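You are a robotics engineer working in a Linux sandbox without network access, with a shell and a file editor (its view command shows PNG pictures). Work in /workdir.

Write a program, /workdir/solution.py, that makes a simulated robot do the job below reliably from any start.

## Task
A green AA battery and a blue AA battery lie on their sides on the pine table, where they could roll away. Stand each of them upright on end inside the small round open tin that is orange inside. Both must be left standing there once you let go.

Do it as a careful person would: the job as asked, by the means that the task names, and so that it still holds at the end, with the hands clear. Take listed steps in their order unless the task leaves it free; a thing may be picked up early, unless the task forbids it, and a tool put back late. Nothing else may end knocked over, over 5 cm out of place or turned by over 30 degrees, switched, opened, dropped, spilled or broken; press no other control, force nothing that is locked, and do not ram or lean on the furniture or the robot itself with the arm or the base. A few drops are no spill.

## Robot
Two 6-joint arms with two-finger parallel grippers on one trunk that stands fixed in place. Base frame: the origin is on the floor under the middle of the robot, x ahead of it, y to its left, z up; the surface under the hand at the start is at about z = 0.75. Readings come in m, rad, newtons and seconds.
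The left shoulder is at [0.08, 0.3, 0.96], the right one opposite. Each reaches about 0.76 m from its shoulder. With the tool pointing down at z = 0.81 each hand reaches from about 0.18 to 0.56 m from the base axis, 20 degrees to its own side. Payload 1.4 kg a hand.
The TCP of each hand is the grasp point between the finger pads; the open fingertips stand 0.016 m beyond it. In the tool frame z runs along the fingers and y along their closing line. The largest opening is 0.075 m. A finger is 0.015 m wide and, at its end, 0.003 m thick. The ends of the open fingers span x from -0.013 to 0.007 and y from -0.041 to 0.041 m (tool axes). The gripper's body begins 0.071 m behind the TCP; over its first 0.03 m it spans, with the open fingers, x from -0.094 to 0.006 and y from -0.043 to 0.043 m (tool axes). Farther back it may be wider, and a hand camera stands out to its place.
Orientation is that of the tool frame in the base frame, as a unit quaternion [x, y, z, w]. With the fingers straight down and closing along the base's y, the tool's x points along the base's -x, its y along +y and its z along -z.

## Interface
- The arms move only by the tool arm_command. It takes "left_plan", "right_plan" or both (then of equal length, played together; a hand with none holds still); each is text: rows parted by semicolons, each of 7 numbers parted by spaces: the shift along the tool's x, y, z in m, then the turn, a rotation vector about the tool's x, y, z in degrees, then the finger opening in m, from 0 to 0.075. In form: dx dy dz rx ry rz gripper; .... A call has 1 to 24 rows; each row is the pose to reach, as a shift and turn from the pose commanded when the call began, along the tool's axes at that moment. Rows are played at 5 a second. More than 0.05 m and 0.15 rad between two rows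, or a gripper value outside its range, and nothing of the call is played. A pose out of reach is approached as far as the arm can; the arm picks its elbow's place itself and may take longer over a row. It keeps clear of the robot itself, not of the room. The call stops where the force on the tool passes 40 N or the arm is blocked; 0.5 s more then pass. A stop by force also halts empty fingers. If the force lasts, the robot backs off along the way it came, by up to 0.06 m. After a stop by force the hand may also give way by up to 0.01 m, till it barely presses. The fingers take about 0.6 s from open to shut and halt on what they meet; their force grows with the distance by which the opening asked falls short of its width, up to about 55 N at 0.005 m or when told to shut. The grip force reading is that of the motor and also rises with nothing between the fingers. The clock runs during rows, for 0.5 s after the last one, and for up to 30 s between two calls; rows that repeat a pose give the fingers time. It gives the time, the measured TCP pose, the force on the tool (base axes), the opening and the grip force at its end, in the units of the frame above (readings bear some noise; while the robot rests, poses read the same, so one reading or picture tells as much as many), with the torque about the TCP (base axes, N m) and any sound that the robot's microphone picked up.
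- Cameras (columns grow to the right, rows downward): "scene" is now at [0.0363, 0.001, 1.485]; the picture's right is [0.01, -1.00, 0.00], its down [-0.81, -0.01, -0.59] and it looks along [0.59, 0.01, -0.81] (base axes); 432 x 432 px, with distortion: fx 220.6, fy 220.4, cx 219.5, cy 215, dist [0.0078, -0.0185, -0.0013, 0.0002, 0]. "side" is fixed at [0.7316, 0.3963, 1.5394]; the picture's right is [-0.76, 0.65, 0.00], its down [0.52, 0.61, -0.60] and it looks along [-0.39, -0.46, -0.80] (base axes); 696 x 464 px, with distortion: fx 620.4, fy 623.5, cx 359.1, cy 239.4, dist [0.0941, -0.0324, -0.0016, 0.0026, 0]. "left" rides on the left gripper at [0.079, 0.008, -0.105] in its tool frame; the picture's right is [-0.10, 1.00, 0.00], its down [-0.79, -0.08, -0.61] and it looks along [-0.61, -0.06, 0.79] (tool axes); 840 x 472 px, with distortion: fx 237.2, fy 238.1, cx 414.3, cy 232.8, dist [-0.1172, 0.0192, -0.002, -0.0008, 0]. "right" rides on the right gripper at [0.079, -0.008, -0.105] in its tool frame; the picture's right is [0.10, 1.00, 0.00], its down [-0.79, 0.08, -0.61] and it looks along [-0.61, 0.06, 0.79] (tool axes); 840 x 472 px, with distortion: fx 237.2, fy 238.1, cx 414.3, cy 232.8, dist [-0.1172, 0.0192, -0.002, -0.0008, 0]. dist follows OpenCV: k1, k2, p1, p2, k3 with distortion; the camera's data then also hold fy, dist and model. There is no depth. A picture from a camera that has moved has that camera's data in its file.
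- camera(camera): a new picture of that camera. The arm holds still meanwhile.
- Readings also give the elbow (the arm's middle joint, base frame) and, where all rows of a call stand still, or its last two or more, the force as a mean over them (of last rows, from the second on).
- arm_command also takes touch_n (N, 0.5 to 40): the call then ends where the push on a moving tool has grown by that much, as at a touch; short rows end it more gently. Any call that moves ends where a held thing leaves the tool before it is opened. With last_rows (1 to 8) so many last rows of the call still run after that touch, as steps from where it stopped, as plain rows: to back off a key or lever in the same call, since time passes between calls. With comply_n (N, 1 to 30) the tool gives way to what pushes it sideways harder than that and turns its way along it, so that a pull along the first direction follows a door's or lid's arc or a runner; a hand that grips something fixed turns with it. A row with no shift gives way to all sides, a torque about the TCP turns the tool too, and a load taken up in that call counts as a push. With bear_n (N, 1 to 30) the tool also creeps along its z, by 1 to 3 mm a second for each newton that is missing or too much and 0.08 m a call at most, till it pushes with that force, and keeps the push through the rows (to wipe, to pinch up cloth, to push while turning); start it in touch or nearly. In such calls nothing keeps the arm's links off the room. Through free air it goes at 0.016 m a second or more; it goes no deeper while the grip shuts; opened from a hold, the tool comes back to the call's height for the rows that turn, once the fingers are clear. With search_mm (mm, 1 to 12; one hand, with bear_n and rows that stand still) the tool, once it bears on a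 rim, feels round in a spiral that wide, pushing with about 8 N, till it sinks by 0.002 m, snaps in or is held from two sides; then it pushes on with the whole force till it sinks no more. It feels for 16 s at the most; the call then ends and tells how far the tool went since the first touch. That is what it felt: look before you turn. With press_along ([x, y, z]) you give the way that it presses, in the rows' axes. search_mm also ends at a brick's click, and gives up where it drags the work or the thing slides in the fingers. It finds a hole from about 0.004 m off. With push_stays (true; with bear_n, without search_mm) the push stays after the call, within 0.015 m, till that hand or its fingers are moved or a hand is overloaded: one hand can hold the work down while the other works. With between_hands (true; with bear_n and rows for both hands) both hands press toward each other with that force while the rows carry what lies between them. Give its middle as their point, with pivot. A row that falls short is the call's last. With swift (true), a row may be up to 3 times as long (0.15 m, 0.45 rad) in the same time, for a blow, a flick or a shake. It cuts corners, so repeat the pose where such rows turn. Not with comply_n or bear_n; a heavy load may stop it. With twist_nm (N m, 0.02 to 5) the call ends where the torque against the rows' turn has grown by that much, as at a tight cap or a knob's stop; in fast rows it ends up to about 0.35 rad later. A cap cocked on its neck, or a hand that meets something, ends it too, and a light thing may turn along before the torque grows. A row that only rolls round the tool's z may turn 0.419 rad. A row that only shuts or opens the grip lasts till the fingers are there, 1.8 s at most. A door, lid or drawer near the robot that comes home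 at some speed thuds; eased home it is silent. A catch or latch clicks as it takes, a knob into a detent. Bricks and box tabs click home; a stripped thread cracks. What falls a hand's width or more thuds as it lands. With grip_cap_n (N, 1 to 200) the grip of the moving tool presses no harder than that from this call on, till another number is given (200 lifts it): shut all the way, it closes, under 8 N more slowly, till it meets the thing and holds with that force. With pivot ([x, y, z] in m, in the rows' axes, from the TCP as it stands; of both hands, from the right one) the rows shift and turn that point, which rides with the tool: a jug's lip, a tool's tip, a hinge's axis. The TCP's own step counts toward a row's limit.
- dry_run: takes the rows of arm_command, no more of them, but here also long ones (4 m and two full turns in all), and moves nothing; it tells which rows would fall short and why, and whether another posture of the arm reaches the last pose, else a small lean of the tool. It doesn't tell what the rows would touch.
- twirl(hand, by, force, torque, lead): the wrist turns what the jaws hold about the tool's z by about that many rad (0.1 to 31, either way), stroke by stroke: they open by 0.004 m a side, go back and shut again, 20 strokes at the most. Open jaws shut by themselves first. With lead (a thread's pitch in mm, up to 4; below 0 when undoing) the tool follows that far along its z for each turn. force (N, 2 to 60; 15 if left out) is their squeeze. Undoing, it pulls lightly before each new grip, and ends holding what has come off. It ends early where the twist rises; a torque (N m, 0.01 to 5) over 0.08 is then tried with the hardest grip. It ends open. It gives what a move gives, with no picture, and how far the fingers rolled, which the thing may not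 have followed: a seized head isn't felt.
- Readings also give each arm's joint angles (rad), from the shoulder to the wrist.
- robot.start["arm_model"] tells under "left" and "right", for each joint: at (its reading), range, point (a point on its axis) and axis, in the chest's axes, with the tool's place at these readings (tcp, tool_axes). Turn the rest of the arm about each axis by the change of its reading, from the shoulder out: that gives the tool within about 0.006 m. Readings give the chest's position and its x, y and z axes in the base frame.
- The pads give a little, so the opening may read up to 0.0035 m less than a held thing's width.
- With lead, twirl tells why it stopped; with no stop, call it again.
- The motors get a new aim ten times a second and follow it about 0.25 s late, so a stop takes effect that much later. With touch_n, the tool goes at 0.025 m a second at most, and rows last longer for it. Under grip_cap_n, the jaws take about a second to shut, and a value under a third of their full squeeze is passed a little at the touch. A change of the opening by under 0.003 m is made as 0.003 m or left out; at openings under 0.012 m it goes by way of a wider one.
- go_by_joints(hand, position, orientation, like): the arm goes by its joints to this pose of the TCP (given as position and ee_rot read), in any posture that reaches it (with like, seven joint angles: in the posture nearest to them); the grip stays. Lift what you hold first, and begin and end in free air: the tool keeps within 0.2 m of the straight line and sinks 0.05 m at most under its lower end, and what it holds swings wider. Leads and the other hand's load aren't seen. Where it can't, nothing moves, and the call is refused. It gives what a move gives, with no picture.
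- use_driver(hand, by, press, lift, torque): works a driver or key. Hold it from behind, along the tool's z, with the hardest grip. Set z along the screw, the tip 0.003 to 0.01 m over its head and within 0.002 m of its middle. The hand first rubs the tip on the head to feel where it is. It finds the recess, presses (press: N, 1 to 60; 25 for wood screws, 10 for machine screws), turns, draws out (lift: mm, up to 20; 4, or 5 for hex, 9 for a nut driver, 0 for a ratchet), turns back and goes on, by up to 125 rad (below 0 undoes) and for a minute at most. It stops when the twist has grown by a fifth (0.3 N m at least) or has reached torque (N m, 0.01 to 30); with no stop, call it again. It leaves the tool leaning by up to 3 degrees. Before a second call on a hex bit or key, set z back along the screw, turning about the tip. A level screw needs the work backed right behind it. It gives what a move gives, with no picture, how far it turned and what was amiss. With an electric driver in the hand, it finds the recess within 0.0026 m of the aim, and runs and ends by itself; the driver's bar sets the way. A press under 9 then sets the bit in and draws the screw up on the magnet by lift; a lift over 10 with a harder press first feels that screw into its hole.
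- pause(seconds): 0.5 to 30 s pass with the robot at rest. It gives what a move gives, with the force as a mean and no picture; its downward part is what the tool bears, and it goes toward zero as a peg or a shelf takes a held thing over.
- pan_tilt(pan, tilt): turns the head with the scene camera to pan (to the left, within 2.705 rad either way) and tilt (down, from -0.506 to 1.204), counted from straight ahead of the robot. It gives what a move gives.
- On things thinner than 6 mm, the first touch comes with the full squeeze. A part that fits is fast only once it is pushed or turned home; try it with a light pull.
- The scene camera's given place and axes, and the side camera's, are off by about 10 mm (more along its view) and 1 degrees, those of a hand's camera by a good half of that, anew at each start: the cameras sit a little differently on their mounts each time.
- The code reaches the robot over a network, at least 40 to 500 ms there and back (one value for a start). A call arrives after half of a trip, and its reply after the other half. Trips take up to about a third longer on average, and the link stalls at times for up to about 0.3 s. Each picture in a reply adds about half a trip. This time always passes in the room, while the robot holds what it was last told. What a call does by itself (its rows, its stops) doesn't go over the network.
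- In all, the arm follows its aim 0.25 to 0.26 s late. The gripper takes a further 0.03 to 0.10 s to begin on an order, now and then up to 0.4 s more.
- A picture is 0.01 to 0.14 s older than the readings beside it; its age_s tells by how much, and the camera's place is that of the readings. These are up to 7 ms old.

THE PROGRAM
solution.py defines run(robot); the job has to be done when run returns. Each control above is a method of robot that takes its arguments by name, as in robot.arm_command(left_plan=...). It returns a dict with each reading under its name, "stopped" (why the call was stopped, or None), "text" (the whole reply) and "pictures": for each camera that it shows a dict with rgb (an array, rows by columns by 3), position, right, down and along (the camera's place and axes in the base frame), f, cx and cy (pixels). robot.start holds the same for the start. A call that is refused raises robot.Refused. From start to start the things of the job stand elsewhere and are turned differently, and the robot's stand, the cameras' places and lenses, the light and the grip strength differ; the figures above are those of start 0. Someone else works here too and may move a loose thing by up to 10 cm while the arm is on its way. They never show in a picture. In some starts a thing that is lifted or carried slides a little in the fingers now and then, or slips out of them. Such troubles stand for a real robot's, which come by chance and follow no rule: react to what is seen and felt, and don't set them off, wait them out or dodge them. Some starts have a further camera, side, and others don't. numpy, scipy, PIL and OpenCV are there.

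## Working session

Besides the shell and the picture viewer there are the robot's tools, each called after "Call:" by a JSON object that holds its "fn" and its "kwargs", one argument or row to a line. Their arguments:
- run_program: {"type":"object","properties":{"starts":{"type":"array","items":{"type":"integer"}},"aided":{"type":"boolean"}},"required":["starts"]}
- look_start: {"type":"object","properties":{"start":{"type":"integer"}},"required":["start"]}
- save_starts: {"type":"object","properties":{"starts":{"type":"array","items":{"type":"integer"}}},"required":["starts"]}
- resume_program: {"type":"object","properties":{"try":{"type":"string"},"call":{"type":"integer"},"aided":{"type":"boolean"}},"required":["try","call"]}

Start 0 reads:
t: 0.0
left_position: [0.3977, 0.3029, 0.8853]
left_ee_rot: [-0.001, 1.0, 0.003, 0.002]
left_wrist_force: [-0.1, 0.7, 0.3]
left_wrist_torque: [0.0, -0.01, 0.02]
left_width: 0.075
left_grip_force: 0.0
left_joint angles: [-0.005, 0.466, 0.0, 1.627, 1.045, 1.576, -0.003]
left_elbow: [0.1989, 0.3008, 1.1963]
right_position: [0.398, -0.3025, 0.8846]
right_ee_rot: [0.0, 1.0, -0.003, 0.002]
right_wrist_force: [-0.2, -0.6, 0.4]
right_wrist_torque: [-0.02, -0.03, 0.0]
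right_width: 0.075
right_grip_force: 0.1
right_joint angles: [-0.003, 0.468, 0.0, 1.628, 1.042, 1.578, -0.003]
right_elbow: [0.1989, -0.2999, 1.196]
chest position: [-0.0, -0.0001, 0.9601]
chest axes: [[1.0, 0.0, 0.0], [0.0, 1.0, 0.0], [0.0, 0.0, 1.0]]
head pan, tilt: [0.014, 0.939]
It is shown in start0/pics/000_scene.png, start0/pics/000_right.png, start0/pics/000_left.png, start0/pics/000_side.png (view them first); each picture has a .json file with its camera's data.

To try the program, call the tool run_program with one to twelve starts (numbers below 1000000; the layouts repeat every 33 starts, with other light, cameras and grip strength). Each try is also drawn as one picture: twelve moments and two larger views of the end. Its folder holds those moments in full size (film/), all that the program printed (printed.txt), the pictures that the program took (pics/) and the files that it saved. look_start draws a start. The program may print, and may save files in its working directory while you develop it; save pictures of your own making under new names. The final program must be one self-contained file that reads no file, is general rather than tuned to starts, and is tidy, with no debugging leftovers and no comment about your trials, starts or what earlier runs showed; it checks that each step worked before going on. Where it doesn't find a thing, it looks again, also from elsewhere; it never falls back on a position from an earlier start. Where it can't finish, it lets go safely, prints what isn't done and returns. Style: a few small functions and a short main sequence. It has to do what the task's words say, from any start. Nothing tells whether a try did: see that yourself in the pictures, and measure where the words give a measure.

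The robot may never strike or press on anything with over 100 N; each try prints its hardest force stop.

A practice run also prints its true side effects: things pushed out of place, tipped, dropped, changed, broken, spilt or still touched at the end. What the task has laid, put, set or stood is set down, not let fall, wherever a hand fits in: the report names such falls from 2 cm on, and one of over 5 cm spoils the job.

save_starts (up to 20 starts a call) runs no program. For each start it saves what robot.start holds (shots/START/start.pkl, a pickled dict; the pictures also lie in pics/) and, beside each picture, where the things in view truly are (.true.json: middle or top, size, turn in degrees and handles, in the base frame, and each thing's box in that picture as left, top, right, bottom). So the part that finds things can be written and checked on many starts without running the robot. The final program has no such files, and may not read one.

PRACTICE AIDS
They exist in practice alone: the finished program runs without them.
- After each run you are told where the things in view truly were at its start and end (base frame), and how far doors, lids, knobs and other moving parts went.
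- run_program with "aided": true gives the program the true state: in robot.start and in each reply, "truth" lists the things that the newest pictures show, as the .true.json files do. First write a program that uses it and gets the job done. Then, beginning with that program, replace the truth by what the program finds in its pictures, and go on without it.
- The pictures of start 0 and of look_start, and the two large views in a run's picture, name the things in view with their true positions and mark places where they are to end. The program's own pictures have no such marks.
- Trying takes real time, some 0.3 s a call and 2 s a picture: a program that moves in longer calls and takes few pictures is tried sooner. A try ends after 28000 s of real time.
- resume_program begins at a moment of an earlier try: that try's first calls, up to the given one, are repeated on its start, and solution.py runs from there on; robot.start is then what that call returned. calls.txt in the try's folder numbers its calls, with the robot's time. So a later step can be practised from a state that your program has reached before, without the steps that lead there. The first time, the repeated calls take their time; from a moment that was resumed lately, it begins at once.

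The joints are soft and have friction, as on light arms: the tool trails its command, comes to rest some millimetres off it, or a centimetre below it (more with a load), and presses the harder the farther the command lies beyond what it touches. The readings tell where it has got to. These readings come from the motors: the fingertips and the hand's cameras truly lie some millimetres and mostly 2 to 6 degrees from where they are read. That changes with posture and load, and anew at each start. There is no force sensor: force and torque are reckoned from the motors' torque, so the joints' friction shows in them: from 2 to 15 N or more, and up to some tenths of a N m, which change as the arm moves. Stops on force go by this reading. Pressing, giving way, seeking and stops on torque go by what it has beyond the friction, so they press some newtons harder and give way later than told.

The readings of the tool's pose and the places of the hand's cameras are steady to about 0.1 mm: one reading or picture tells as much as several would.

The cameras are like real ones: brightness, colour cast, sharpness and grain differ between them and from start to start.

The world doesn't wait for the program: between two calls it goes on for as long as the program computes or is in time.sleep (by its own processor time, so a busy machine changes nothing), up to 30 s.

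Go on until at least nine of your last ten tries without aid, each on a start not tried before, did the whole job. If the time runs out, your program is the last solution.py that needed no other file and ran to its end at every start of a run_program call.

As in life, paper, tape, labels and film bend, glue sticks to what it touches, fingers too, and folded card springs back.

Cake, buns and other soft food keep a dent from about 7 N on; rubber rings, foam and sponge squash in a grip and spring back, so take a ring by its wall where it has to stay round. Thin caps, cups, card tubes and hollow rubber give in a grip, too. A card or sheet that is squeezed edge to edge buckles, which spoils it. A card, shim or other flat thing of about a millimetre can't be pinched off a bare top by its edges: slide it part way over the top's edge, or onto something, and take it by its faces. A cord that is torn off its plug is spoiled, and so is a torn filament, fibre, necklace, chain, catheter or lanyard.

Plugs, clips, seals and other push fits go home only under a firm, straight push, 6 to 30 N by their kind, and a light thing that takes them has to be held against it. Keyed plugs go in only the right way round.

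```bash
cd /workdir; ls -laR . | head -50; cat start0/pics/*.json; nproc; python3 -c "import cv2, scipy, numpy; print(cv2.__version__, scipy.__version__, numpy.__version__)"
```

```text
.:
total 16
drwxr-xr-x  4 agent agent 4096 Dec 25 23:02 .
drwxr-xr-x 22 root  root  4096 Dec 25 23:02 ..
drwxr-xr-x  2 agent agent 4096 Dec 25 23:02 pics
drwxr-xr-x  3 agent agent 4096 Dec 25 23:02 start0

./pics:
total 8
drwxr-xr-x 2 agent agent 4096 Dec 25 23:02 .
drwxr-xr-x 4 agent agent 4096 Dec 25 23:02 ..

./start0:
total 12
drwxr-xr-x 3 agent agent 4096 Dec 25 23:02 .
drwxr-xr-x 4 agent agent 4096 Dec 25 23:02 ..
drwxr-xr-x 2 agent agent 4096 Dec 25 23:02 pics

./start0/pics:
total 1776
drwxr-xr-x 2 agent agent   4096 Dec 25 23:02 .
drwxr-xr-x 3 agent agent   4096 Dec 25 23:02 ..
-rw-r--r-- 1 agent agent    276 Jan  1  1970 000_left.json
-rw-r--r-- 1 agent agent 545196 Jan  1  1970 000_left.png
-rw-r--r-- 1 agent agent    277 Jan  1  1970 000_right.json
-rw-r--r-- 1 agent agent 538685 Jan  1  1970 000_right.png
-rw-r--r-- 1 agent agent    275 Jan  1  1970 000_scene.json
-rw-r--r-- 1 agent agent 279821 Jan  1  1970 000_scene.png
-rw-r--r-- 1 agent agent    277 Jan  1  1970 000_side.json
-rw-r--r-- 1 agent agent 420263 Jan  1  1970 000_side.png
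{"position": [0.3186, 0.3089, 0.9898], "right": [0.0972, 0.9953, 0.0061], "down": [0.7849, -0.0804, 0.6144], "along": [0.6119, -0.055, -0.789], "f": 237.2, "cx": 414.3, "cy": 232.8, "fy": 238.1, "dist": [-0.1172, 0.0192, -0.002, -0.0008, 0], "model": "radial", "age_s": 0.047}{"position": [0.3175, -0.3085, 0.989], "right": [-0.0968, 0.9953, -0.0079], "down": [0.7848, 0.0812, 0.6144], "along": [0.6121, 0.0533, -0.789], "f": 237.2, "cx": 414.3, "cy": 232.8, "fy": 238.1, "dist": [-0.1172, 0.0192, -0.002, -0.0008, 0], "model": "radial", "age_s": 0.028}{"position": [0.0363, 0.001, 1.485], "right": [0.0132, -0.9999, 0.0], "down": [-0.8067, -0.0106, -0.5908], "along": [0.5908, 0.0078, -0.8068], "f": 220.6, "cx": 219.5, "cy": 215.0, "fy": 220.4, "dist": [0.0078, -0.0185, -0.0013, 0.0002, 0], "model": "radial", "age_s": 0.037}{"position": [0.7316, 0.3963, 1.5394], "right": [-0.7627, 0.6468, 0.0], "down": [0.5175, 0.6103, -0.5998], "along": [-0.3879, -0.4574, -0.8002], "f": 620.4, "cx": 359.1, "cy": 239.4, "fy": 623.5, "dist": [0.0941, -0.0324, -0.0016, 0.0026, 0], "model": "radial", "age_s": 0.106}2
4.12.0 1.16.1 2.3.5
```

View /workdir/start0/pics/000_scene.png

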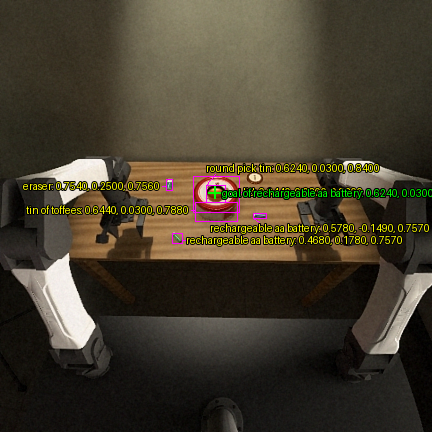

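View /workdir/start0/pics/000_right.png

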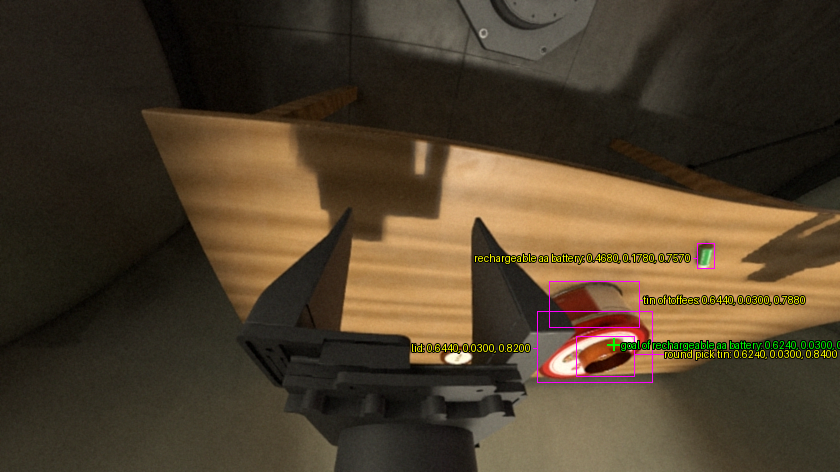

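View /workdir/start0/pics/000_left.png

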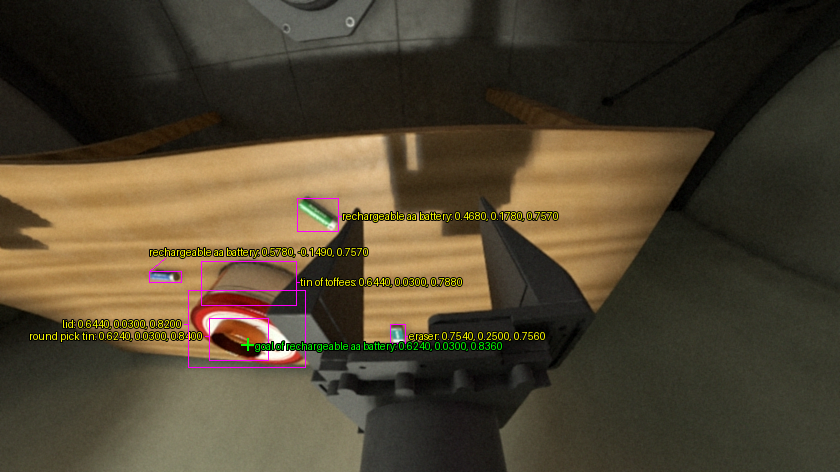

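View /workdir/start0/pics/000_side.png

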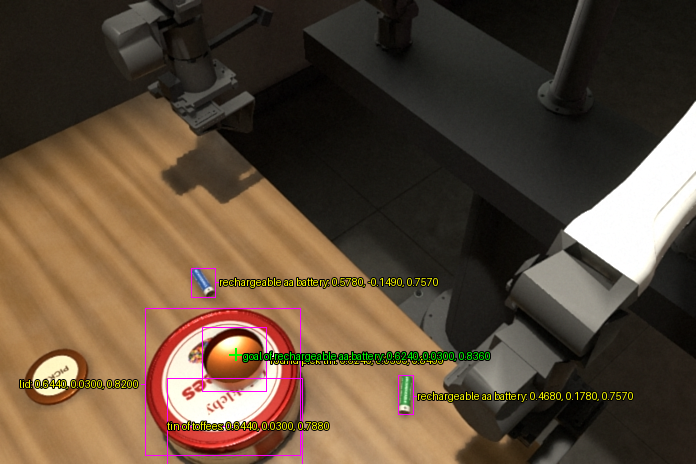

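Call:
{"fn": "save_starts", "kwargs": {
  "starts": [0,1,2,3,4,5,6,7,8,9,10,11,12,13,14,15,16,17,18,19]
}}

```text
shots/0: start.pkl, pics/000_scene.true.json, pics/000_right.true.json, pics/000_left.true.json, pics/000_side.true.json
shots/1: start.pkl, pics/000_scene.true.json, pics/000_right.true.json, pics/000_left.true.json, pics/000_side.true.json
shots/2: start.pkl, pics/000_scene.true.json, pics/000_right.true.json, pics/000_left.true.json, pics/000_side.true.json
shots/3: start.pkl, pics/000_scene.true.json, pics/000_right.true.json, pics/000_left.true.json, pics/000_side.true.json
shots/4: start.pkl, pics/000_scene.true.json, pics/000_right.true.json, pics/000_left.true.json, pics/000_side.true.json
shots/5: start.pkl, pics/000_scene.true.json, pics/000_right.true.json, pics/000_left.true.json, pics/000_side.true.json
shots/6: start.pkl, pics/000_scene.true.json, pics/000_right.true.json, pics/000_left.true.json, pics/000_side.true.json
shots/7: start.pkl, pics/000_scene.true.json, pics/000_right.true.json, pics/000_left.true.json, pics/000_side.true.json
shots/8: start.pkl, pics/000_scene.true.json, pics/000_right.true.json, pics/000_left.true.json, pics/000_side.true.json
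shots/9: start.pkl, pics/000_scene.true.json, pics/000_right.true.json, pics/000_left.true.json, pics/000_side.true.json
shots/10: start.pkl, pics/000_scene.true.json, pics/000_right.true.json, pics/000_left.true.json, pics/000_side.true.json
shots/11: start.pkl, pics/000_scene.true.json, pics/000_right.true.json, pics/000_left.true.json, pics/000_side.true.json
shots/12: start.pkl, pics/000_scene.true.json, pics/000_right.true.json, pics/000_left.true.json, pics/000_side.true.json
shots/13: start.pkl, pics/000_scene.true.json, pics/000_right.true.json, pics/000_left.true.json, pics/000_side.true.json
shots/14: start.pkl, pics/000_scene.true.json, pics/000_right.true.json, pics/000_left.true.json, pics/000_side.true.json
shots/15: start.pkl, pics/000_scene.true.json, pics/000_right.true.json, pics/000_left.true.json, pics/000_side.true.json
shots/16: start.pkl, pics/000_scene.true.json, pics/000_right.true.json, pics/000_left.true.json, pics/000_side.true.json
shots/17: start.pkl, pics/000_scene.true.json, pics/000_right.true.json, pics/000_left.true.json, pics/000_side.true.json
shots/18: start.pkl, pics/000_scene.true.json, pics/000_right.true.json, pics/000_left.true.json, pics/000_side.true.json
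shots/19: start.pkl, pics/000_scene.true.json, pics/000_right.true.json, pics/000_left.true.json, pics/000_side.true.json
```

Call:
{"fn": "save_starts", "kwargs": {
  "starts": [20,21,22,23,24,25,26,27,28,29,30,31,32,33,34,35,36,37,38,39]
}}

```text
shots/20: start.pkl, pics/000_scene.true.json, pics/000_right.true.json, pics/000_left.true.json, pics/000_side.true.json
shots/21: start.pkl, pics/000_scene.true.json, pics/000_right.true.json, pics/000_left.true.json, pics/000_side.true.json
shots/22: start.pkl, pics/000_scene.true.json, pics/000_right.true.json, pics/000_left.true.json, pics/000_side.true.json
shots/23: start.pkl, pics/000_scene.true.json, pics/000_right.true.json, pics/000_left.true.json, pics/000_side.true.json
shots/24: start.pkl, pics/000_scene.true.json, pics/000_right.true.json, pics/000_left.true.json, pics/000_side.true.json
shots/25: start.pkl, pics/000_scene.true.json, pics/000_right.true.json, pics/000_left.true.json, pics/000_side.true.json
shots/26: start.pkl, pics/000_scene.true.json, pics/000_right.true.json, pics/000_left.true.json, pics/000_side.true.json
shots/27: start.pkl, pics/000_scene.true.json, pics/000_right.true.json, pics/000_left.true.json, pics/000_side.true.json
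shots/28: start.pkl, pics/000_scene.true.json, pics/000_right.true.json, pics/000_left.true.json, pics/000_side.true.json
shots/29: start.pkl, pics/000_scene.true.json, pics/000_right.true.json, pics/000_left.true.json, pics/000_side.true.json
shots/30: start.pkl, pics/000_scene.true.json, pics/000_right.true.json, pics/000_left.true.json, pics/000_side.true.json
shots/31: start.pkl, pics/000_scene.true.json, pics/000_right.true.json, pics/000_left.true.json, pics/000_side.true.json
shots/32: start.pkl, pics/000_scene.true.json, pics/000_right.true.json, pics/000_left.true.json, pics/000_side.true.json
shots/33: start.pkl, pics/000_scene.true.json, pics/000_right.true.json, pics/000_left.true.json, pics/000_side.true.json
shots/34: start.pkl, pics/000_scene.true.json, pics/000_right.true.json, pics/000_left.true.json, pics/000_side.true.json
shots/35: start.pkl, pics/000_scene.true.json, pics/000_right.true.json, pics/000_left.true.json, pics/000_side.true.json
shots/36: start.pkl, pics/000_scene.true.json, pics/000_right.true.json, pics/000_left.true.json, pics/000_side.true.json
shots/37: start.pkl, pics/000_scene.true.json, pics/000_right.true.json, pics/000_left.true.json, pics/000_side.true.json
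shots/38: start.pkl, pics/000_scene.true.json, pics/000_right.true.json, pics/000_left.true.json, pics/000_side.true.json
shots/39: start.pkl, pics/000_scene.true.json, pics/000_right.true.json, pics/000_left.true.json, pics/000_side.true.json
```

```bash
cd /workdir; ls -R shots/0; cat shots/0/pics/000_scene.true.json; echo; python3 -c "
import pickle
s=pickle.load(open('shots/0/start.pkl','rb'))
for k,v in s.items():
    if k=='pictures':
        for c,p in v.items(): print(c,{a:(b if a!='rgb' else b.shape) for a,b in p.items()})
    else: print(k,repr(v))
"
```

```text
shots/0:
pics
start.pkl

shots/0/pics:
000_left.json
000_left.png
000_left.true.json
000_right.json
000_right.png
000_right.true.json
000_scene.json
000_scene.png
000_scene.true.json
000_side.json
000_side.png
000_side.true.json
{"time_s": 0.0, "things": [{"name": "rechargeable aa battery", "centre": [0.468, 0.178, 0.757], "size": [0.05, 0.014, 0.014], "yaw": 43.0, "tilt": 0, "foot_top_z": [0.75, 0.764], "box": [172, 233, 182, 243]}, {"name": "round pick tin", "centre": [0.624, 0.03, 0.84], "size": [0.074, 0.074, 0.022], "yaw": 0.0, "tilt": 0, "foot_top_z": [0.829, 0.851], "box": [206, 185, 225, 202]}, {"name": "rechargeable aa battery", "centre": [0.578, -0.149, 0.757], "size": [0.05, 0.014, 0.014], "yaw": 85.0, "tilt": 0, "foot_top_z": [0.75, 0.764], "box": [253, 213, 266, 218]}, {"name": "lid", "centre": [0.644, 0.03, 0.82], "size": [0.19, 0.19, 0.018], "yaw": 0.0, "tilt": 0, "foot_top_z": [0.811, 0.829], "box": [193, 176, 239, 212]}, {"name": "eraser", "centre": [0.754, 0.25, 0.756], "size": [0.062, 0.022, 0.012], "yaw": 0.0, "tilt": 0, "foot_top_z": [0.75, 0.762], "box": [166, 179, 172, 190]}, {"name": "tin of toffees", "centre": [0.644, 0.03, 0.788], "size": [0.182, 0.182, 0.076], "yaw": 0.0, "tilt":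 0, "foot_top_z": [0.75, 0.826], "box": [195, 202, 237, 221]}]}
stopped None
text 't: 0.0\nleft_position: [0.3977, 0.3029, 0.8853]\nleft_ee_rot: [-0.001, 1.0, 0.003, 0.002]\nleft_wrist_force: [-0.1, 0.7, 0.3]\nleft_wrist_torque: [0.0, -0.01, 0.02]\nleft_width: 0.075\nleft_grip_force: 0.0\nleft_joint angles: [-0.005, 0.466, 0.0, 1.627, 1.045, 1.576, -0.003]\nleft_elbow: [0.1989, 0.3008, 1.1963]\nright_position: [0.398, -0.3025, 0.8846]\nright_ee_rot: [0.0, 1.0, -0.003, 0.002]\nright_wrist_force: [-0.2, -0.6, 0.4]\nright_wrist_torque: [-0.02, -0.03, 0.0]\nright_width: 0.075\nright_grip_force: 0.1\nright_joint angles: [-0.003, 0.468, 0.0, 1.628, 1.042, 1.578, -0.003]\nright_elbow: [0.1989, -0.2999, 1.196]\nchest position: [-0.0, -0.0001, 0.9601]\nchest axes: [[1.0, 0.0, 0.0], [0.0, 1.0, 0.0], [0.0, 0.0, 1.0]]\nhead pan, tilt: [0.014, 0.939]'
t 0.0
left_position [0.3977, 0.3029, 0.8853]
left_ee_rot [-0.001, 1.0, 0.003, 0.002]
left_wrist_force [-0.1, 0.7, 0.3]
left_wrist_torque [0.0, -0.01, 0.02]
left_width 0.075
left_grip_force 0.0
left_joint angles [-0.005, 0.466, 0.0, 1.627, 1.045, 1.576, -0.003]
left_elbow [0.1989, 0.3008, 1.1963]
right_position [0.398, -0.3025, 0.8846]
right_ee_rot [0.0, 1.0, -0.003, 0.002]
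right_wrist_force [-0.2, -0.6, 0.4]
right_wrist_torque [-0.02, -0.03, 0.0]
right_width 0.075
right_grip_force 0.1
right_joint angles [-0.003, 0.468, 0.0, 1.628, 1.042, 1.578, -0.003]
right_elbow [0.1989, -0.2999, 1.196]
chest position [-0.0, -0.0001, 0.9601]
chest axes [[1.0, 0.0, 0.0], [0.0, 1.0, 0.0], [0.0, 0.0, 1.0]]
head pan, tilt [0.014, 0.939]
scene {'position': array([3.630e-02, 1.000e-03, 1.485e+00]), 'right': array([ 0.0132, -0.9999,  0.    ]), 'down': array([-0.8067, -0.0106, -0.5908]), 'along': array([ 0.5908,  0.0078, -0.8068]), 'f': 220.6, 'cx': 219.5, 'cy': 215.0, 'fy': 220.4, 'dist': array([ 0.0078, -0.0185, -0.0013,  0.0002,  0.    ]), 'model': 'radial', 'age_s': 0.037, 'rgb': (432, 432, 3)}
right {'position': array([ 0.3175, -0.3085,  0.989 ]), 'right': array([-0.0968,  0.9953, -0.0079]), 'down': array([0.7848, 0.0812, 0.6144]), 'along': array([ 0.6121,  0.0533, -0.789 ]), 'f': 237.2, 'cx': 414.3, 'cy': 232.8, 'fy': 238.1, 'dist': array([-0.1172,  0.0192, -0.002 , -0.0008,  0.    ]), 'model': 'radial', 'age_s': 0.028, 'rgb': (472, 840, 3)}
left {'position': array([0.3186, 0.3089, 0.9898]), 'right': array([0.0972, 0.9953, 0.0061]), 'down': array([ 0.7849, -0.0804,  0.6144]), 'along': array([ 0.6119, -0.055 , -0.789 ]), 'f': 237.2, 'cx': 414.3, 'cy': 232.8, 'fy': 238.1, 'dist': array([-0.1172,  0.0192, -0.002 , -0.0008,  0.    ]), 'model': 'radial', 'age_s': 0.047, 'rgb': (472, 840, 3)}
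side {'position': array([0.7316, 0.3963, 1.5394]), 'right': array([-0.7627,  0.6468,  0.    ]), 'down': array([ 0.5175,  0.6103, -0.5998]), 'along': array([-0.3879, -0.4574, -0.8002]), 'f': 620.4, 'cx': 359.1, 'cy': 239.4, 'fy': 623.5, 'dist': array([ 0.0941, -0.0324, -0.0016,  0.0026,  0.    ]), 'model': 'radial', 'age_s': 0.106, 'rgb': (464, 696, 3)}
arm_model {'left': {'at': [-0.00524, 0.46565, 0.0, 1.62595, 1.04598, 1.57656, -0.00384], 'range': [[-2.58309, 3.01942], [-1.53589, 2.05949], [0.0, 0.0], [0.03491, 3.05433], [-1.53589, 1.53589], [0.03491, 3.10669], [-2.05949, 2.05949]], 'point': [[0.06, 0.3, -0.0409], [0.08, 0.3001, 0.0], [0.08, 0.3001, 0.0], [0.1986, 0.3007, 0.2359], [0.4409, 0.302, 0.166], [0.4807, 0.3022, 0.0921], [0.4413, 0.3022, 0.0567]], 'axis': [[0.0, 0.0, -1.0], [-0.0052, 1.0, 0.0], [0.0, 0.0, 0.0], [-0.0052, 1.0, 0.0], [-0.0052, 1.0, 0.0], [1.0, 0.0052, 0.0038], [-0.0038, -0.0058, 1.0]], 'slides': [False, False, False, False, False, False, False], 'tcp': [0.3978, 0.3029, -0.0745], 'tool_axes': [[-1.0, -0.0013, -0.0038], [-0.0014, 1.0, 0.0058], [0.0038, 0.0058, -1.0]]}, 'right': {'at': [-0.00367, 0.4674, 0.0, 1.62787, 1.04266, 1.57795, -0.00384], 'range': [[-2.58309, 3.01942], [-1.53589, 2.05949], [0.0, 0.0], [0.03491, 3.05433], [-1.53589, 1.53589], [0.03491, 3.10669], [-2.05949, 2.05949]], 'point': [[0.06, -0.3, -0.0409], [0.08, -0.3, 0.0], [0.08, -0.3, 0.0], [0.1989, -0.3005, 0.2357], [0.4411, -0.3014, 0.165], [0.4808, -0.3016, 0.0911], [0.4415, -0.3017, 0.0557]], 'axis': [[0.0, 0.0, 1.0], [0.0037, 1.0, 0.0], [0.0, 0.0, 0.0], [0.0037, 1.0, 0.0], [0.0037, 1.0, 0.0], [-1.0, 0.0037, -0.0038], [0.0038, -0.0073, -1.0]], 'slides': [False, False, False, False, False, False, False], 'tcp': [0.398, -0.3026, -0.0755], 'tool_axes': [[-1.0, -0.0001, -0.0038],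 [-0.0001, 1.0, -0.0073], [0.0038, -0.0073, -1.0]]}}
```

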